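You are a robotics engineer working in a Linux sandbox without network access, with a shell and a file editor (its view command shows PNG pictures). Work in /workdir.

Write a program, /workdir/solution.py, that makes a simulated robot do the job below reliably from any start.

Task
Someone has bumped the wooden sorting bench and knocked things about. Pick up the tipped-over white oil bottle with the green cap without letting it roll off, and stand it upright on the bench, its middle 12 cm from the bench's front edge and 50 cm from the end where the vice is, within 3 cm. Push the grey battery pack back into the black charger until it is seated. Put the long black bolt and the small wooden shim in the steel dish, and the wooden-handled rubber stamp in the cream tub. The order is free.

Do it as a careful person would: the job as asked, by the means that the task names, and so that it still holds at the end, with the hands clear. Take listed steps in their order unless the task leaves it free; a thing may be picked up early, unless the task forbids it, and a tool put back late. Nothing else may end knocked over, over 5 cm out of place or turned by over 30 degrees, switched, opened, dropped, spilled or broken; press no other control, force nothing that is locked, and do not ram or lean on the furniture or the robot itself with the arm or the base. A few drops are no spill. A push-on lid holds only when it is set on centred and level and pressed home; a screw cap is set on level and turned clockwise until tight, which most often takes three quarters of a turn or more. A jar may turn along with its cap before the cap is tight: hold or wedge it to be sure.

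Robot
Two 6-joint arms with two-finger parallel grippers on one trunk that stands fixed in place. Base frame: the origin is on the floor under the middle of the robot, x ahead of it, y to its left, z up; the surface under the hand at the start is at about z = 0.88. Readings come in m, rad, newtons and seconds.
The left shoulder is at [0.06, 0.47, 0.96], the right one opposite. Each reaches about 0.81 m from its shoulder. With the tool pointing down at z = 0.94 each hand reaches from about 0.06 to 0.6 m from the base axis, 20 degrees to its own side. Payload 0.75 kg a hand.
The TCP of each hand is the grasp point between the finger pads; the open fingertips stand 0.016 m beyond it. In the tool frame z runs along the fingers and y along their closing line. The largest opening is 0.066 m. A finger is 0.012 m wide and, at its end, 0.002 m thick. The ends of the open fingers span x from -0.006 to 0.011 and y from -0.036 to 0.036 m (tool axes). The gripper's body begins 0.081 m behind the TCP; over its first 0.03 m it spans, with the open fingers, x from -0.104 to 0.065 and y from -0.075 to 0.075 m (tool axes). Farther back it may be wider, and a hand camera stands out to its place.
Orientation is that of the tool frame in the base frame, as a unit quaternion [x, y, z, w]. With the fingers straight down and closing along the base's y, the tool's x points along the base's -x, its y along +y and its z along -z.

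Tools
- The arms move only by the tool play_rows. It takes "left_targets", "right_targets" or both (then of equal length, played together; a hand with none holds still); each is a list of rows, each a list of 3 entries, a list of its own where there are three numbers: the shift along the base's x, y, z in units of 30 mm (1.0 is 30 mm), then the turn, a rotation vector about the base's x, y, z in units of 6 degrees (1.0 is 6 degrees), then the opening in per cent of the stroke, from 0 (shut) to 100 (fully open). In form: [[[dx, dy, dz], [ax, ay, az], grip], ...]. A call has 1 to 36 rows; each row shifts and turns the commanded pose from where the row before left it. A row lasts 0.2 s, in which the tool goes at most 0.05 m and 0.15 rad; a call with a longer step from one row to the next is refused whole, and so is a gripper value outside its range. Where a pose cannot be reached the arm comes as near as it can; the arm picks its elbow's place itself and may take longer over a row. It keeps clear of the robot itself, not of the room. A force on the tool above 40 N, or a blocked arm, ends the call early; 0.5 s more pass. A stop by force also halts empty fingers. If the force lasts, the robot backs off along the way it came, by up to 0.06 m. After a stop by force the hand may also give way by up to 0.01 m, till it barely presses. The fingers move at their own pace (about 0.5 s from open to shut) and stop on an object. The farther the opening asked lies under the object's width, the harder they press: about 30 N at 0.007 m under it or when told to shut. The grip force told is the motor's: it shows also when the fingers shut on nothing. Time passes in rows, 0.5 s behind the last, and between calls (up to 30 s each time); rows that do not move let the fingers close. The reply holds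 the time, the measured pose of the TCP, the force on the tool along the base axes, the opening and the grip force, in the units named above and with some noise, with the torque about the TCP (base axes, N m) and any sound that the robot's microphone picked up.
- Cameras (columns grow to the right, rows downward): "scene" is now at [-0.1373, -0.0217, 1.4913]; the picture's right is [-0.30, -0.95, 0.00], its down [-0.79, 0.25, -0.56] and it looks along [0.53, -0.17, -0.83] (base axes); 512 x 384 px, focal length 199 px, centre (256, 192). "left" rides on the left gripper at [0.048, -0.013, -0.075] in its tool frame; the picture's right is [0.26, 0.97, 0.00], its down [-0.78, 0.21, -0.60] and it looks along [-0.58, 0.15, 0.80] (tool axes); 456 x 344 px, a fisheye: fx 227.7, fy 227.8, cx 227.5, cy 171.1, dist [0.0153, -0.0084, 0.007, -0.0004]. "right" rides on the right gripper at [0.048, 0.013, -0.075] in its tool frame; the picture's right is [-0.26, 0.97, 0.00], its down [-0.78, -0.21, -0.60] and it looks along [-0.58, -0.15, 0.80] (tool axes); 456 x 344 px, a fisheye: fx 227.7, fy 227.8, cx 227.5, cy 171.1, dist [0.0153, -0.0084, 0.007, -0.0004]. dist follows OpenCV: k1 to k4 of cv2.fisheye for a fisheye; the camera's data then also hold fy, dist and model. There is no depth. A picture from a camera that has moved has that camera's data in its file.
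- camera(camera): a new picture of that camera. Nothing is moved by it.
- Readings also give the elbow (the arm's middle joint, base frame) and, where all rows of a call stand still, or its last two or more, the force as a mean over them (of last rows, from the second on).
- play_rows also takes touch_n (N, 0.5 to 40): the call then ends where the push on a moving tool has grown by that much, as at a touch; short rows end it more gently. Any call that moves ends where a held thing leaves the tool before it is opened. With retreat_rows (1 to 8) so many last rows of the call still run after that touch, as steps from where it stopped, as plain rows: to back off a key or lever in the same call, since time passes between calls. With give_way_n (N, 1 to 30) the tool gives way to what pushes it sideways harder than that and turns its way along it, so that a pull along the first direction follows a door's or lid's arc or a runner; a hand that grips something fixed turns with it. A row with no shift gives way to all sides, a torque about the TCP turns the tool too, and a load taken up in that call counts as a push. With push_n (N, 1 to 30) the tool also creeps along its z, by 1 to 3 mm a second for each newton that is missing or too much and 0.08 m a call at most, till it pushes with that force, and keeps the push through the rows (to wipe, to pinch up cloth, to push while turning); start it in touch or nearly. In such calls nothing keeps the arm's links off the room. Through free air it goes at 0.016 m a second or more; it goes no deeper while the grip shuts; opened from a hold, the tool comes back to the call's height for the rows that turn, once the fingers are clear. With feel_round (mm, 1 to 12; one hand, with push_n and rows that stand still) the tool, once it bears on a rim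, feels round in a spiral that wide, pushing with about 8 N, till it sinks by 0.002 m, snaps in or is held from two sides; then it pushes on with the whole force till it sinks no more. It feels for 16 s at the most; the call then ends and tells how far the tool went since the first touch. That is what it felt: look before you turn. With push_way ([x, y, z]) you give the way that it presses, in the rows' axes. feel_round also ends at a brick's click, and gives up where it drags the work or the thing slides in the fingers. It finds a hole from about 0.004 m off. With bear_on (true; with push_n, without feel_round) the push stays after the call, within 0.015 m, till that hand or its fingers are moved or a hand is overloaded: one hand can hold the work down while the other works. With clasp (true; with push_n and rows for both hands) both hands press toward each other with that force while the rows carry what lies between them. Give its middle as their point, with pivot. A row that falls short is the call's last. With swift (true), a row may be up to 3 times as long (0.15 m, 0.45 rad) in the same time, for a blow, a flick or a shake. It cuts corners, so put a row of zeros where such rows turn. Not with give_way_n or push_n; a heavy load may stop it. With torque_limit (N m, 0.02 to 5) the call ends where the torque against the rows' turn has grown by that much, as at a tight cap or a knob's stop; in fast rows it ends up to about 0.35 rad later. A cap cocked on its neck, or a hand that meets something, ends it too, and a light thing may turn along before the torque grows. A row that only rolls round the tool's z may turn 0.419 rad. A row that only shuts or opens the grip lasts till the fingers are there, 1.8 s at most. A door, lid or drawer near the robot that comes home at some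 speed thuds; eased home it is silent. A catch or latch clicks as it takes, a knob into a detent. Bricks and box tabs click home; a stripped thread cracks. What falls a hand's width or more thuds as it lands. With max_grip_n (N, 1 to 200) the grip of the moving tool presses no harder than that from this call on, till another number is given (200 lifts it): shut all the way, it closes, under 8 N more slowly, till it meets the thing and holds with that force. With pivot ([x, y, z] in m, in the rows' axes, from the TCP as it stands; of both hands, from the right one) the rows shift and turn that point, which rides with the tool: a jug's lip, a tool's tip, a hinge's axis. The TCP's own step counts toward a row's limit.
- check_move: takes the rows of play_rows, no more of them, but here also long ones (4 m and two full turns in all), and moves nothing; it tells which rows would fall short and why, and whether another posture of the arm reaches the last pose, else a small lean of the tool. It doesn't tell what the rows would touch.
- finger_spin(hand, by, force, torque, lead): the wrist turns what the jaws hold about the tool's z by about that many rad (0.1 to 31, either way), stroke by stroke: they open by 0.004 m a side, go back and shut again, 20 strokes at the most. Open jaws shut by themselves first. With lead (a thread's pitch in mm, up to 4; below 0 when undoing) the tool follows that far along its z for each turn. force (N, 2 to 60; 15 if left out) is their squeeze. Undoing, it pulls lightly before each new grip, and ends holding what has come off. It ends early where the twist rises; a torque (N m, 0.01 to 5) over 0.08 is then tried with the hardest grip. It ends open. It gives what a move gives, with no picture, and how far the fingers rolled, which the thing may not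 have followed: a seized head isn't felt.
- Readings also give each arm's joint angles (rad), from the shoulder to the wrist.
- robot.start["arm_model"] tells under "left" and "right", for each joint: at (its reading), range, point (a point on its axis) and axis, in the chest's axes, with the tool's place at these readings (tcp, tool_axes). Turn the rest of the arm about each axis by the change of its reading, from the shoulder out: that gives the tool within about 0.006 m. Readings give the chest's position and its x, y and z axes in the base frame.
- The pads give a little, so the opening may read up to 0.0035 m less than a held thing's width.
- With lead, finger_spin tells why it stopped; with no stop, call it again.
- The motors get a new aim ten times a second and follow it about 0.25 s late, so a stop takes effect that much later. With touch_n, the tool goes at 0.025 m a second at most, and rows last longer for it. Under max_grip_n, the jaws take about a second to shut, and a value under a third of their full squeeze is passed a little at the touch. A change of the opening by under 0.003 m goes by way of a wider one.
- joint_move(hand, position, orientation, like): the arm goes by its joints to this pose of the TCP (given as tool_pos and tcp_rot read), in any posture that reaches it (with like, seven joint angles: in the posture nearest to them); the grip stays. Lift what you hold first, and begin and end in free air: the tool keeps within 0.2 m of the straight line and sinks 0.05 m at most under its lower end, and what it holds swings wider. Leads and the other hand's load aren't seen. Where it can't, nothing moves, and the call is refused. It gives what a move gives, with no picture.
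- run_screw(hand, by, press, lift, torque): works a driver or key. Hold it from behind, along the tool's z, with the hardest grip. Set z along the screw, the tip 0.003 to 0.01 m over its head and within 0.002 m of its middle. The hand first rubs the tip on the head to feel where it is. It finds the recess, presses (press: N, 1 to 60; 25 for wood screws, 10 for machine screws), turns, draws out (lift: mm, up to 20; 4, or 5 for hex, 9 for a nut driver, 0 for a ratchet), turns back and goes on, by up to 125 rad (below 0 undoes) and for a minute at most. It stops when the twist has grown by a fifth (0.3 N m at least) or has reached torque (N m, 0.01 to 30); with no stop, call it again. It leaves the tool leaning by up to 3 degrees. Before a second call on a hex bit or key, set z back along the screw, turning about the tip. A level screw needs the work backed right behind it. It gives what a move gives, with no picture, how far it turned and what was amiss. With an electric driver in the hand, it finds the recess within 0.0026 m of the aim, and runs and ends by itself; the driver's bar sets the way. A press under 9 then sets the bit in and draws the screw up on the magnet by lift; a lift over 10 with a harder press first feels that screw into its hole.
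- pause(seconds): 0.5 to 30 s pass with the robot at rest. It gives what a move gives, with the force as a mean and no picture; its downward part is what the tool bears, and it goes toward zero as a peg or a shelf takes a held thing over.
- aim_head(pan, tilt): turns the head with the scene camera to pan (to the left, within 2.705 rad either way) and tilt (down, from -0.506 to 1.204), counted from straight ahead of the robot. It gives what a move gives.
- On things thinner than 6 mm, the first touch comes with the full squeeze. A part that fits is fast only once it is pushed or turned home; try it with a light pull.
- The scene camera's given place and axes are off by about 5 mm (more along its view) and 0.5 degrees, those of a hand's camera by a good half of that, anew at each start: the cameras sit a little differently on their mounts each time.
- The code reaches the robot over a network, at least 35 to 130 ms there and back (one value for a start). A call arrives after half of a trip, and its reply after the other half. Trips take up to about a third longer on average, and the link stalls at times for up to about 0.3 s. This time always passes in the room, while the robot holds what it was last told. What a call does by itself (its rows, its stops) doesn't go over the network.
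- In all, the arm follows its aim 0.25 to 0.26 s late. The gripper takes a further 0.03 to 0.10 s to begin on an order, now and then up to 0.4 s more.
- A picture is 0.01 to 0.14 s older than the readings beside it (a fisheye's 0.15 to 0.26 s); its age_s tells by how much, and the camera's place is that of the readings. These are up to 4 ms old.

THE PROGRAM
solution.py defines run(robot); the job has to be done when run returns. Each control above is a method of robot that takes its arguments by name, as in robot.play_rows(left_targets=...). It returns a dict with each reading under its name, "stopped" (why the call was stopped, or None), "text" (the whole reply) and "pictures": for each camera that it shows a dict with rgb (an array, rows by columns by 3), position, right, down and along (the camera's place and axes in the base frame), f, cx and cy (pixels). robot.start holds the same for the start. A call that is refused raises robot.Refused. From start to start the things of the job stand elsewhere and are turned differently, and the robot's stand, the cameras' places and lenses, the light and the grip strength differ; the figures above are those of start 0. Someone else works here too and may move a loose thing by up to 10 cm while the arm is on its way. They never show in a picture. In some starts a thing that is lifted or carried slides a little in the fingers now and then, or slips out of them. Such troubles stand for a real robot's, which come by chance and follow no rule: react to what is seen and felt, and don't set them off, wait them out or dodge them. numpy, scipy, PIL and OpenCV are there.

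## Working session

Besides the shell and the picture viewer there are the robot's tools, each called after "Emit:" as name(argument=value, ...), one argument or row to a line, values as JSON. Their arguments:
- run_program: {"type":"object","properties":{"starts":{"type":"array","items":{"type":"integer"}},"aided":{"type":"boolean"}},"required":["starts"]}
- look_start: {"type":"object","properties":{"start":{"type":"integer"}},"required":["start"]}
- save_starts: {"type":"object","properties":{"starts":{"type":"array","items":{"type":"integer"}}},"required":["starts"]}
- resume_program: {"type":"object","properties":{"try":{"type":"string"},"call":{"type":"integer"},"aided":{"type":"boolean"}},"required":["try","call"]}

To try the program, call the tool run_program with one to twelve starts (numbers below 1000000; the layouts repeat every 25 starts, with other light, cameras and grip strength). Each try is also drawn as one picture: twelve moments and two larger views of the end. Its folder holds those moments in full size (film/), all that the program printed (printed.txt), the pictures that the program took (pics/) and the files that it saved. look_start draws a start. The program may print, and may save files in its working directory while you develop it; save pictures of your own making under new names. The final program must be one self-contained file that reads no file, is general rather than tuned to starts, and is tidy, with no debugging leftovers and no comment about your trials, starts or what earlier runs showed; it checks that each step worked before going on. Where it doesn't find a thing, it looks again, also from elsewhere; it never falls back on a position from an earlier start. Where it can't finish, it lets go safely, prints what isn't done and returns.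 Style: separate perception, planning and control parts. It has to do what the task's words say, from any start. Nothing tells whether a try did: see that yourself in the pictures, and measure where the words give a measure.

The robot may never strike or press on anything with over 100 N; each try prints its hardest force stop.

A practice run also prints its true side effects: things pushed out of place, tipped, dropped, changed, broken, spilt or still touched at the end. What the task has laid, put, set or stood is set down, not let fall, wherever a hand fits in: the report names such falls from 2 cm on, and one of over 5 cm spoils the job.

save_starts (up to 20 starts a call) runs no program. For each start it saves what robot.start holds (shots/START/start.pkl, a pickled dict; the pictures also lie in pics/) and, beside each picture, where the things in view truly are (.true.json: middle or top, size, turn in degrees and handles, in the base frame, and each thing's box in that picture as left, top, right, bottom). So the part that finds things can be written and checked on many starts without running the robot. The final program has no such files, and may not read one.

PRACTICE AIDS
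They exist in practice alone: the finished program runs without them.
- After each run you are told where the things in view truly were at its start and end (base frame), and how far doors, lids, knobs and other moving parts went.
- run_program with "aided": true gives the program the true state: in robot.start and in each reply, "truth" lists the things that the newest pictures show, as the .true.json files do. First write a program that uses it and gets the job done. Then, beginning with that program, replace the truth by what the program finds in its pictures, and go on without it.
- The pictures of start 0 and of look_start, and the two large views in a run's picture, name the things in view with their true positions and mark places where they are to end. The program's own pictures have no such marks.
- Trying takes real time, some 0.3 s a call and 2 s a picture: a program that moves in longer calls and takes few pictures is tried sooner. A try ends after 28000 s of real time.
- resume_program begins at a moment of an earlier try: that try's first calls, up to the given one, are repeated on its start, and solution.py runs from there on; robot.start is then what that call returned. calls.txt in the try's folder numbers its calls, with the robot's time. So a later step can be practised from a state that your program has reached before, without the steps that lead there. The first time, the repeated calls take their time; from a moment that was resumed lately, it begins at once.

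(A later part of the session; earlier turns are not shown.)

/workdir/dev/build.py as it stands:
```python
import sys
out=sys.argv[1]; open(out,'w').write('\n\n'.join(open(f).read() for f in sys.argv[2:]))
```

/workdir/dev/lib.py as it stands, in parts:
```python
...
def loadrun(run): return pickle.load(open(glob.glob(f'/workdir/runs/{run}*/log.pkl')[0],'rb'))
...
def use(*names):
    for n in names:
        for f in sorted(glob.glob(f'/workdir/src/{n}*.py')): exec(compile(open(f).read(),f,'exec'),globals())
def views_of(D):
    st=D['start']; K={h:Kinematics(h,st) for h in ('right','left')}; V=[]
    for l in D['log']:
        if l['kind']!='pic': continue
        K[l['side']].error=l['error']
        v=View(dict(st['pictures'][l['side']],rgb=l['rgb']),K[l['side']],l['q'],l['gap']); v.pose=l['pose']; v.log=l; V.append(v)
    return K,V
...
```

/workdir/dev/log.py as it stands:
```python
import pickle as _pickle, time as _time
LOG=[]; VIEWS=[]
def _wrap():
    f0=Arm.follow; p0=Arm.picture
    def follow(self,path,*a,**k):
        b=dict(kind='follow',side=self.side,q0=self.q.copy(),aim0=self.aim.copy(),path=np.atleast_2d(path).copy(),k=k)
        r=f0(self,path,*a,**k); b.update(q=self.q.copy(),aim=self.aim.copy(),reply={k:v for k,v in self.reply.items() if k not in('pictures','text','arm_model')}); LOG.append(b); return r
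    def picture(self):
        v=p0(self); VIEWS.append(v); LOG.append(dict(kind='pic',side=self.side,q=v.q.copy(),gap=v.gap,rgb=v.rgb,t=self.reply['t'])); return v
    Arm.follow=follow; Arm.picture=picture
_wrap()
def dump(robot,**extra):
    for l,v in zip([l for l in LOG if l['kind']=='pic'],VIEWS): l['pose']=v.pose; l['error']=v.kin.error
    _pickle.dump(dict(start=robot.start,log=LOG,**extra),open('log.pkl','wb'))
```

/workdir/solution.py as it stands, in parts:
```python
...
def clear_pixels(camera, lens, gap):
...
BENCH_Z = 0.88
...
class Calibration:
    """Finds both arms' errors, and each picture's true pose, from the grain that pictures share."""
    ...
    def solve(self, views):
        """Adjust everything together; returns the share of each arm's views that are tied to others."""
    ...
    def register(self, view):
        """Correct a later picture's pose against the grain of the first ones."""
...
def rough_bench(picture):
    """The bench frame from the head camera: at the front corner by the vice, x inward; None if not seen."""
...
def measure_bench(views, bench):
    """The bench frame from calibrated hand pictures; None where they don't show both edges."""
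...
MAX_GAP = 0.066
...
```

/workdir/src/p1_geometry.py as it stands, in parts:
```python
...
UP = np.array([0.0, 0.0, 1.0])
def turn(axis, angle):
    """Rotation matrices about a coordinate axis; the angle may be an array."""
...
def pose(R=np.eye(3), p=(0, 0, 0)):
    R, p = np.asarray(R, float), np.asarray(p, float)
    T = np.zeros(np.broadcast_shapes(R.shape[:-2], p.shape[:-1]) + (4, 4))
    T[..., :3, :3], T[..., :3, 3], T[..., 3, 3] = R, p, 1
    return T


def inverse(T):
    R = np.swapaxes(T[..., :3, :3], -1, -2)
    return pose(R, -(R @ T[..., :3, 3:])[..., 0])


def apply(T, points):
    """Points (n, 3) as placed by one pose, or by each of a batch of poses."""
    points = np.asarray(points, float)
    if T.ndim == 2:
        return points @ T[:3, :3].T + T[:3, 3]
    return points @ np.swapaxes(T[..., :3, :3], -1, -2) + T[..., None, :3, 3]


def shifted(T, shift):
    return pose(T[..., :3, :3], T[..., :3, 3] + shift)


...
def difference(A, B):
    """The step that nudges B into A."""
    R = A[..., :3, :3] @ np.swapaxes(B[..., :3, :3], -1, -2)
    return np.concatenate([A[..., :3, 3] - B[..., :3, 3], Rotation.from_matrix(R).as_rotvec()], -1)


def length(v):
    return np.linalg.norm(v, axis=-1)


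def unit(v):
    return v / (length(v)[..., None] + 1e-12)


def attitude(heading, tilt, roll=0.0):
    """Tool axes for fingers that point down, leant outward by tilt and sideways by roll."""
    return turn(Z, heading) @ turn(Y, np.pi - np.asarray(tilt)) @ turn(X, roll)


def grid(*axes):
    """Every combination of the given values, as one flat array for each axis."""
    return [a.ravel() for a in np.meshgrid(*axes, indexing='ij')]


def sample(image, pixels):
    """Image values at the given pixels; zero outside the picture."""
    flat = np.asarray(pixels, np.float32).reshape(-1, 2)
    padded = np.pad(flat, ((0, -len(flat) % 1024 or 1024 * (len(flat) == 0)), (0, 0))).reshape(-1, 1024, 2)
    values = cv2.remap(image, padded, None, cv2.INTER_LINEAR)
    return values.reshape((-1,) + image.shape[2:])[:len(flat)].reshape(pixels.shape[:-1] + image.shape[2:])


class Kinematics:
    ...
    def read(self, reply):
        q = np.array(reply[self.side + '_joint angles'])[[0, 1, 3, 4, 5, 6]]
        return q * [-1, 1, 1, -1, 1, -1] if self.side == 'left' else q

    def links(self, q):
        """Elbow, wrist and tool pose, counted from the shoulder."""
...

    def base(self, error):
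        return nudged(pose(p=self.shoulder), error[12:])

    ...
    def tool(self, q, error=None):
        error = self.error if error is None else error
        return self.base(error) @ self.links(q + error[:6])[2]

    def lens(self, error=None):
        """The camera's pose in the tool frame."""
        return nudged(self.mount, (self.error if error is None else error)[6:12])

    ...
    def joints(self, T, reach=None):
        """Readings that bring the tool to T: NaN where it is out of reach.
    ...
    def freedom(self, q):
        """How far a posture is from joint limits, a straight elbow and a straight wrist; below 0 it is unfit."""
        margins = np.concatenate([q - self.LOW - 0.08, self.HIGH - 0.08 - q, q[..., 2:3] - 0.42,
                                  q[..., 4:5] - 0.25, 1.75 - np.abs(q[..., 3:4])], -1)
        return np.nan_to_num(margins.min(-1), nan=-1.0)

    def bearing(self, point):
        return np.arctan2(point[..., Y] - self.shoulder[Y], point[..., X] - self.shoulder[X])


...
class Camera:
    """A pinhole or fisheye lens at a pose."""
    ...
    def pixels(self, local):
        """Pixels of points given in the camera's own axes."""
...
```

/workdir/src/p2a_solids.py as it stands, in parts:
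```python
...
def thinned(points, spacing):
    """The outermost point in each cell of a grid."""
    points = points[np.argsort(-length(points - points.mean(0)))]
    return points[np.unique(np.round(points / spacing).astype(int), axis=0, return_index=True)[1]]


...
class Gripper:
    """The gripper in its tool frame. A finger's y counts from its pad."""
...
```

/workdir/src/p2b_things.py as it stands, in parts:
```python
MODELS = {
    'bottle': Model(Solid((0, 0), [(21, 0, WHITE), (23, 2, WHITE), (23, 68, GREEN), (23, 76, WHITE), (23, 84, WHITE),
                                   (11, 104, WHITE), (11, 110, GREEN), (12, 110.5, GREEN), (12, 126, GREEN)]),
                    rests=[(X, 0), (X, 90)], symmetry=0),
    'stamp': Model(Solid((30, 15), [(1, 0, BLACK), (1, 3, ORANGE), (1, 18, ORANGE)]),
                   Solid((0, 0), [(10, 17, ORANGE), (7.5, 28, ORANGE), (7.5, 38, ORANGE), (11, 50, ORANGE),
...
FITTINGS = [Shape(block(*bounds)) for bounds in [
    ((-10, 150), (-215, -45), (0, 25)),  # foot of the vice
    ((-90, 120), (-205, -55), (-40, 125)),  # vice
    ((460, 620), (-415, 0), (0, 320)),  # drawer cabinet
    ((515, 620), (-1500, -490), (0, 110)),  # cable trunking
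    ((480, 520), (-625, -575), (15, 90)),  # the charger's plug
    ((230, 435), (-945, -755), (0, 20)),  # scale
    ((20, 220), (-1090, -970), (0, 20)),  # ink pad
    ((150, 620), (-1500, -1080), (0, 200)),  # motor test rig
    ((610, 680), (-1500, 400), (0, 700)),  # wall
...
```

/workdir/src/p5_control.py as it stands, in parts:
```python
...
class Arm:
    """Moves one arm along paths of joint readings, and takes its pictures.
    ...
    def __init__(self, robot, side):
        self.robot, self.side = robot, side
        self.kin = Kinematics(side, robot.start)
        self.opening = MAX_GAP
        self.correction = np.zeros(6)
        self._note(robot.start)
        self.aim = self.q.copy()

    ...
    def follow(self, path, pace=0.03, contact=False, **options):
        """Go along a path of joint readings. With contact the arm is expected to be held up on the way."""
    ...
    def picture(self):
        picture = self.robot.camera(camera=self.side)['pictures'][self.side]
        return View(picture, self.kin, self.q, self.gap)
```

View /workdir/tmp/a.png

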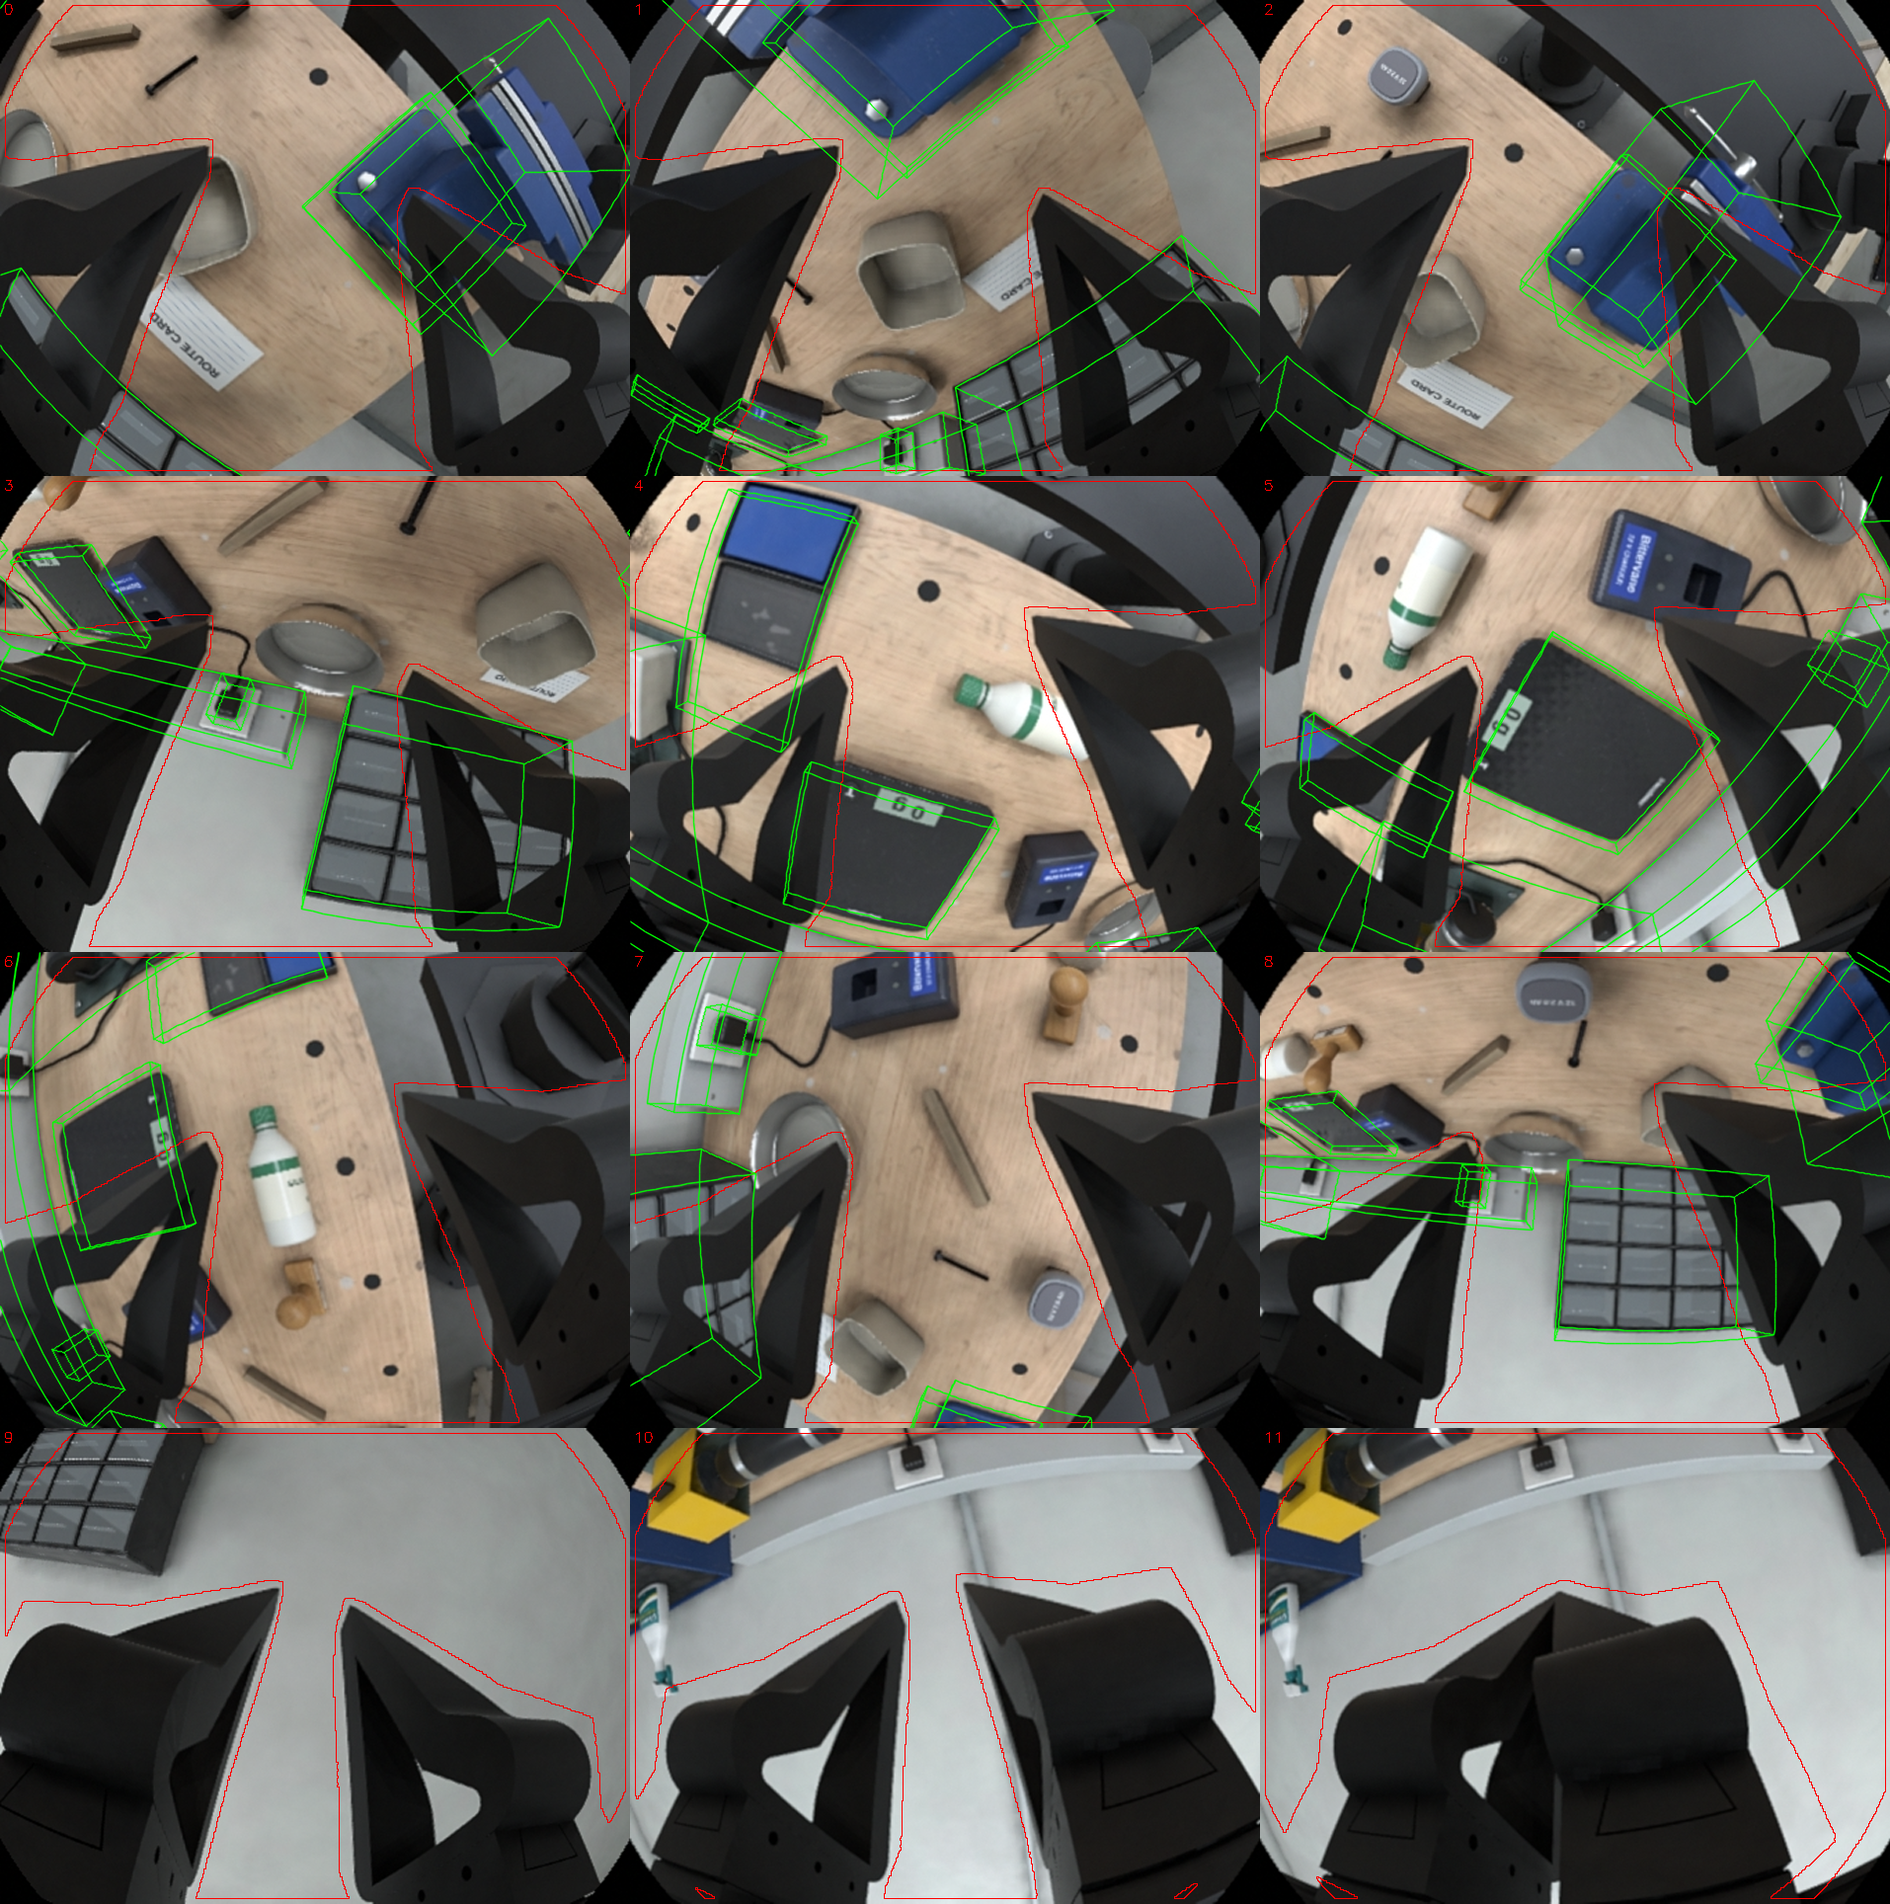

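```bash
cd /workdir; python3 - <<'E'
s=open('src/p2b_things.py').read()
s=s.replace("((-10, 150), (-215, -45), (0, 25))","((-10, 138), (-210, -50), (0, 25))").replace("((-90, 120), (-205, -55), (-40, 125))","((-90, 108), (-200, -60), (-40, 125))")
s=s.replace("((230, 435), (-945, -755), (0, 20))","((208, 432), (-940, -760), (0, 20))").replace("((20, 220), (-1090, -970), (0, 20))","((20, 175), (-1090, -965), (0, 20))").replace("((150, 620), (-1500, -1080), (0, 200))","((60, 620), (-1500, -1085), (0, 200))")
open('src/p2b_things.py','w').write(s)
E
cat > src/p4a_paths.py <<'E'
# ======================================================================================
# Planning
# ======================================================================================

LONGEST_REACH = 0.6


class World:
    """The bench and where its things were last seen."""

    def __init__(self, bench):
        self.bench = bench
        self.poses = {}

    def bodies(self, without=()):
        return [(shape, self.bench) for shape in FITTINGS] + \
               [(MODELS[name], place) for name, place in self.poses.items() if name not in without]

    def middle(self, name):
        return apply(self.poses[name], MODELS[name].middle)

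    def distance(self, points, without=(), within=0.035):
        """From each point to the nearest body; FAR where that is not within the given range."""
        flat = np.ascontiguousarray(points.reshape(-1, 3).T, np.float32)
        nearest = np.full(flat.shape[1], FAR, np.float32)
        for shape, place in self.bodies(without):
            middle, half = apply(place, shape.middle), np.abs(place[:3, :3]) @ shape.half + within
            near = np.flatnonzero(flat[Z] < middle[Z] + half[Z])
            for axis in (Y, X):
                near = near[np.abs(flat[axis, near] - middle[axis]) < half[axis]]
            if len(near):
                nearest[near] = np.minimum(nearest[near], shape.distance(apply(inverse(place), flat[:, near].T)))
        return nearest.reshape(points.shape[:-1])

    def room(self, kin, q, gap, load=None, without=(), floor=0.0):
        """The least free space round the arm in each posture.

        load is a carried thing's points in the tool frame. The bench counts as lying floor higher than it does
        for the fingers and the load, and at its true height for the rest.
        """
        q = np.atleast_2d(q)
        if len(q) > 200:
            return np.concatenate([self.room(kin, part, gap, load, without, floor)
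                                   for part in np.array_split(q, len(q) // 200 + 1)])
        points, extra = Gripper.points(kin, gap)
        if load is not None:
            points, extra = np.vstack([points, load]), np.r_[extra, np.zeros(len(load))]
        points = apply(kin.tool(q), points)
        above = points[..., Z] - BENCH_Z - np.where(extra > 0, max(floor, 0), floor)
        hand = (np.minimum(self.distance(points, without), above) - extra).min(1)
        centres, radii = kin.spine(q)
        return np.minimum(hand, (self.distance(centres, without, FAR) - radii).min(1) + FAR * 0)


def raised(kin, q, heights):
    """The postures with the tool lifted by the given heights, and drawn in as far as the reach demands."""
    return kin.joints(shifted(kin.tool(q), np.asarray(heights)[..., None] * UP), LONGEST_REACH)


def route(world, kin, start, end, gap, load=None, without=(), floor=0.0, margin=0.02):
    """A path that rises, crosses just high enough to keep the margin, and sinks; and its least free space."""
    count = int(np.clip(np.abs(end - start).max() / 0.06, 3, 24))
    line, heights = np.linspace(start, end, count), np.r_[np.arange(0, 0.1, 0.0125), np.arange(0.1, 0.27, 0.025)]
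    need, best = np.zeros(count), np.full(count, -1.0)
    for height in heights:
        tight = np.flatnonzero(best < margin)
        if len(tight):
            q = raised(kin, line[tight], height)
            room = np.where(kin.freedom(q) > -0.08, world.room(kin, np.nan_to_num(q), gap, load, without, floor), -1)
            better = room > best[tight] + 0.001
            need[tight[better]], best[tight[better]] = height, room[better]
    need = np.maximum(need, np.maximum(np.r_[need[1:], 0], np.r_[0, need[:-1]]))
    need = np.minimum(np.maximum.accumulate(need), np.maximum.accumulate(need[::-1])[::-1])
    path = np.vstack([raised(kin, start, np.linspace(0, need[0], 5)[1:-1]), raised(kin, line, need),
                      raised(kin, end, np.linspace(need[-1], 0, 5)[1:-1]), end])
    if np.isnan(path).any() or kin.freedom(path).min() < min(-0.08, kin.freedom(start)):
        return line, -1.0
    return path, world.room(kin, path[3:-4], gap, load, without, floor).min()


def seen_share(world, kin, lens, q, points, gap, without):
    """For each posture and point, whether the hand's camera would show it."""
    eyes = kin.camera(q)
    shown = sample(clear_pixels(lens, kin.lens(), gap).astype(np.uint8), lens.pixels(apply(inverse(eyes), points))) > 0
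    ways = unit(eyes[:, None, :3, 3] - points)
    sight = points[:, None] + ways[:, :, None] * np.arange(0.01, 0.14, 0.012)[:, None]
    return shown & (world.distance(sight, without, 0.0).min(-1) > 0)


def lookouts(world, arm, name, count, floor, rng):
    """Postures from which the hand's camera sees a thing well, each from another side."""
    kin, middle = arm.kin, world.middle(name)
    points = apply(world.poses[name], thinned(MODELS[name].hull, 0.025))
    nearest = 0.11 + 1.1 * length(MODELS[name].half[:2] if name in ('dish', 'charger') else MODELS[name].half / 2)
    heading, tilt, roll, ahead, far = rng.uniform([-1.3, -0.4, -0.5, 0.15, nearest], [1.3, 0.9, 0.5, 0.45, 0.3], (2500, 5)).T
    R = attitude(kin.bearing(middle) + heading, tilt, roll)
    sight = far[:, None] * unit(np.c_[-ahead, 0.15 * ahead * kin.sign, np.ones(len(far))])
    q = kin.joints(pose(R, middle - (R @ (kin.lens()[:3, 3] + sight)[..., None])[..., 0]))
    q = q[kin.freedom(q) > 0.03]
    q = q[kin.tool(q)[:, Z, 3] > BENCH_Z + floor + 0.03][:300]
    q = q[world.room(kin, q, MAX_GAP, floor=floor - 0.02) > 0.02] if len(q) else q
    if not len(q):
        return []
    eyes = kin.camera(q)[:, :3, 3] - middle
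    value = seen_share(world, kin, arm.lens, q, points, MAX_GAP, [name]).mean(1) ** 2 / length(eyes)
    value = value * np.minimum(1, unit(eyes)[:, Z] / 0.7)
    chosen = [arm.q]
    for _ in range(count):
        best = np.argmax(value * np.exp(-0.1 * np.abs(q - chosen[-1]).max(1)))
        chosen.append(q[best])
        value = value * (1 - 0.9 * np.exp(-(length(unit(eyes) - unit(eyes[best])) / 0.5) ** 2))
    return chosen[1:]


def survey_postures(world, arm, count, rng):
    """Postures high over one arm's half of the bench that show it and its edges, and that calibrate the arm."""
    kin, bench = arm.kin, world.bench
    first, last = (-0.62, -0.05) if kin.side == 'left' else (-0.95, -0.35)
    spots = apply(bench, rng.uniform([-0.02, first, 0.18], [0.28, last, 0.25], (1500, 3)))
    heading, tilt, roll = rng.uniform([-1.3, -0.6, -0.25], [1.3, 0.6, 0.25], (len(spots), 3)).T
    q = kin.joints(pose(attitude(kin.bearing(spots) + heading, tilt, roll), spots))
    q = q[kin.freedom(q) > 0.08][:400]
    q = q[world.room(kin, q, MAX_GAP, floor=0.12) > 0.025]
    eyes = kin.camera(q)
    clear = clear_pixels(arm.lens, kin.lens(), MAX_GAP).astype(np.uint8)

    def quality(x, y, z=0.0):
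        local = apply(inverse(eyes), apply(bench, np.stack(np.broadcast_arrays(x, y, z), -1)))
        far = length(local)
        return sample(clear, arm.lens.pixels(local)) * np.minimum(1, (0.3 / far) ** 2) * (far < 0.55)

    inside = apply(inverse(bench), eyes[:, :3, 3])
    along, across = np.arange(first, min(last, -0.24), 0.04), np.arange(0.2, 0.44, 0.03)
    top = quality(*grid(np.arange(0.02, 0.48, 0.04), np.arange(first - 0.06, min(last + 0.1, -0.12), 0.04)), 0.02)
    front = np.minimum(quality(-0.03, along), quality(0.06, along)) * (inside[:, [X]] > 0.07)
    end = np.minimum(quality(across, -0.04), quality(across, 0.05)) * (inside[:, [Y]] < -0.04)
    seen = np.c_[top, front, end]
    worth = np.concatenate([np.full(part.shape[1], share / part.shape[1])
                            for part, share in ((top, 1.0), (front, 0.15), (end, 0.15))])
    slopes = np.stack([difference(kin.camera(q, kin.error + 1e-3 * e), eyes) for e in np.diag(kin.ERROR_SPREAD)], -1)
    slopes = slopes / 1e-3 / Calibration.PLAY[:, None]
    gains = np.swapaxes(slopes, 1, 2) @ slopes
    known, novel, chosen = np.eye(18), np.ones(len(q)), []
    for _ in range(count):
        learnt = np.linalg.slogdet(known + gains)[1] - np.linalg.slogdet(known)[1]
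        best = np.argmax((seen @ worth + 0.02 * learnt) * novel)
        chosen.append(q[best])
        worth, known = worth * (1 - 0.45 * seen[best]), known + gains[best]
        novel[length(inside - inside[best]) < 0.05] *= 0.5
    return sorted(chosen, key=lambda posture: -kin.sign * posture[0])
E
python3 - <<'E'
g=open('/workdir/src/p1_geometry.py').read()
g=g.replace('''    def base(self, error):''','''    def spine(self, q):
        """Centres and radii of spheres that hold the upper arm and the forearm."""
        q = q + self.error[:6]
        elbow, wrist, _ = self.links(q)
        knee = (turn(Z, q[..., 0]) @ turn(Y, q[..., 1]))[..., Z] * self.UPPER_ARM[Z]
        centres = np.concatenate([np.linspace(0.3 * knee, knee, 10, axis=-2), np.linspace(elbow, wrist, 13, axis=-2)], -2)
        return centres + self.shoulder, np.r_[[0.022] * 9, 0.03, [0.032] * 13]

    def base(self, error):''')
open('/workdir/src/p1_geometry.py','w').write(g)
c=open('/workdir/src/p5_control.py').read()
c=c.replace("        self.opening = MAX_GAP\n","        self.lens = Camera(robot.start['pictures'][side], np.eye(4))\n        self.opening = MAX_GAP\n")
open('/workdir/src/p5_control.py','w').write(c)
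p=open('/workdir/src/p4a_paths.py').read().replace(" + FAR * 0","")
open('/workdir/src/p4a_paths.py','w').write(p)
E
cat > dev/truthpose.py <<'E'
NAMES={'bottle':'silicone oil bottle','stamp':'rubber stamp','shim':'wooden shim','bolt':'roller bolt','battery':'spare battery pack','charger':'battery charger','tub':'empty plastic tub','dish':'steel parts dish'}
def true_poses(T,bench=None):
    """poses from a truth dict, moved into the measured bench frame"""
    b=T['side bench top']['top']; M=np.eye(4) if bench is None else bench@inverse(pose(p=[b[0]-.308,b[1]+.87,.88])); out={}
    for n,k in NAMES.items():
        if k not in T: continue
        t=T[k]; yaw=np.radians(t['yaw']); R=turn(Z,yaw)
        if n=='bottle' and t['tilt']>45:
            a=unit(np.array(T['lid']['centre'])-t['centre']) if 'lid' in T else np.array([0,-1.,0]); R=turn(Z,np.arctan2(a[0],-a[1]))@turn(X,np.pi/2)
        if n=='bolt': R=turn(Z,np.radians(-98))@turn(X,np.radians(93))
        if n=='charger' and t['tilt']>45: R=R@turn(Y,np.pi/2)
        out[n]=M@pose(R,t['centre']-R@MODELS[n].middle)
    return out
E
cat > dev/ex5.py <<'E'
def run(robot):
    import json
    rng=np.random.default_rng(int(abs(robot.start['right_joint angles'][1])*1e4)+1)
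    A={h:Arm(robot,h) for h in ('right','left')}
    TT={t['name']:t for t in robot.start['truth']}; hist=[]
    cam0=robot.camera
    class Rb:
        def __getattr__(s,k): return getattr(robot,k)
        def camera(s,**k):
            r=cam0(**k); hist.append(r['truth']); TT.update({t['name']:t for t in r['truth']}); return r
    for a in A.values(): a.robot=Rb()
    park={h:a.kin.joints(pose(attitude(a.kin.sign*.9,0),[.2,.66*a.kin.sign,1.16])) for h,a in A.items()}
    for h,a in A.items(): a.follow(np.linspace(a.q,park[h],20),.04)
    robot.aim_head(pan=-0.05,tilt=0.8)
    scene=Rb().camera(camera='scene')['pictures']['scene']; rb=rough_bench(scene); W=World(rb)
    def go(a,q,floor):
        path,room=route(W,a.kin,a.q,q,MAX_GAP,floor=floor)
        if room<0.01: print('tight',a.side,room)
        if room>0: a.follow(path,.04)
        return room>0
    V=[]
    for h,n in (('left',9),('right',11)):
        a=A[h]
        for q in survey_postures(W,a,n,rng):
            if go(a,q,.12): V.append(a.picture())
        go(a,park[h],.12)
    C=Calibration(a.kin for a in A.values()); tied=C.solve(V); b=measure_bench(V,rb); nS=len(V)
    t=TT['side bench top']['top']; print('tied',tied,'bench',None if b is None else (difference(b,pose(p=[t[0]-.308,t[1]+.87,.88]))*1e3).round(1))
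    W.bench=b; W.poses=true_poses(TT,b)
    for h,names in (('right',['bottle','stamp','charger','shim','bolt','battery']),('left',['tub','dish','battery'])):
        a=A[h]
        for n in names:
            W.poses=true_poses(TT,b)
            for q in lookouts(W,a,n,2 if (h,n)!=('left','battery') else 1,0.06,rng):
                if go(a,q,.07): v=a.picture(); LOG[-1]['n']=C.register(v); LOG[-1]['of']=n
        go(a,park[h],.12)
    dump(robot,scene=scene,bench=b,rough=rb,nS=nS,hist=hist,TT=TT)
E
python3 dev/build.py solution.py src/p0* src/p1* src/p2* src/p3a* src/p4a* src/p5* dev/log.py dev/truthpose.py dev/ex5.py
python3 - <<'E'
exec(open('/workdir/dev/lib.py').read()); use('p0','p1','p2','p3a','p4a','p5'); exec(open('dev/truthpose.py').read())
D=loadrun('006'); K,V=views_of(D)
class R: start=D['start']
A={h:Arm(R,h) for h in K}; W=World(D['bench']); rng=np.random.default_rng(0)
for h,a in A.items():
    t=time.time(); qs=survey_postures(W,a,9,rng); print(time.time()-t)
    t=time.time(); print([round(float(route(W,a.kin,p,q,.066,floor=.12)[1]),3) for p,q in zip(qs,qs[1:])],time.time()-t)
W.poses=true_poses({t['name']:t for t in D['start']['truth']},D['bench'])
for h,a in A.items():
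  for n in W.poses:
    t=time.time(); qs=lookouts(W,a,n,2,.06,rng); print(h,n,[(a.kin.camera(q)[:3,3]-W.middle(n)) for q in qs],round(time.time()-t,2), route(W,a.kin,*qs,.066,floor=.07)[1] if qs else None)
E
```

```text
0.05956292152404785
[0.028, 0.028, 0.028, 0.028, 0.028, 0.028, 0.028, 0.028] 0.02646636962890625
0.04401135444641113
[0.028, 0.028, 0.028, 0.028, 0.028, 0.028, 0.028, 0.028] 0.026850461959838867
right bottle [array([-0.05,  0.  ,  0.14]), array([-0.03, -0.11,  0.11])] 0.03 0.021789412145521048
right stamp [array([-0.02,  0.05,  0.14]), array([-0.07, -0.08,  0.11])] 0.03 0.02142426468645936
right shim [array([-0.04, -0.02,  0.16]), array([ 0.02, -0.13,  0.12])] 0.03 0.021688756979342638
right bolt [array([-0.04, -0.08,  0.14]), array([-0.11,  0.04,  0.14])] 0.03 0.020669341555518306
right battery [array([-0.03, -0.05,  0.13]), array([-0.11,  0.04,  0.11])] 0.03 0.020159537808756733
right charger [array([-0.07, -0.03,  0.18]), array([-0.01, -0.17,  0.13])] 0.03 0.023572264962005873
right tub [array([-0.14, -0.07,  0.14]), array([-0.01, -0.15,  0.13])] 0.03 0.020772179347611386
right dish [array([-0.14, -0.04,  0.19]), array([-0.06, -0.16,  0.17])] 0.03 0.027999998658895492
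left bottle [array([-0.09,  0.26,  0.09]), array([-0.09,  0.26,  0.09])] 0.0 0.02316237678712424
left stamp [array([-0.06,  0.18,  0.11]), array([-0.16,  0.14,  0.13])] 0.01 0.027999998658895492
left shim [array([-0.04,  0.12,  0.11]), array([-0.14,  0.05,  0.11])] 0.03 0.020520029051130872
left bolt [array([-0.08,  0.05,  0.15]), array([0.03, 0.13, 0.12])] 0.03 0.022347855011375983
left battery [array([-0.01,  0.09,  0.12]), array([-0.13, -0.01,  0.13])] 0.03 0.021764719615313843
left charger [array([-0.13,  0.23,  0.13]), array([-0.2 ,  0.18,  0.12])] 0.01 0.021805486998143053
left tub [array([-0.03,  0.07,  0.14]), array([-0.11, -0.02,  0.13])] 0.03 0.022332596373001612
left dish [array([-0.14,  0.09,  0.15]), array([-0.06,  0.22,  0.15])] 0.03 0.027999998658895492
```

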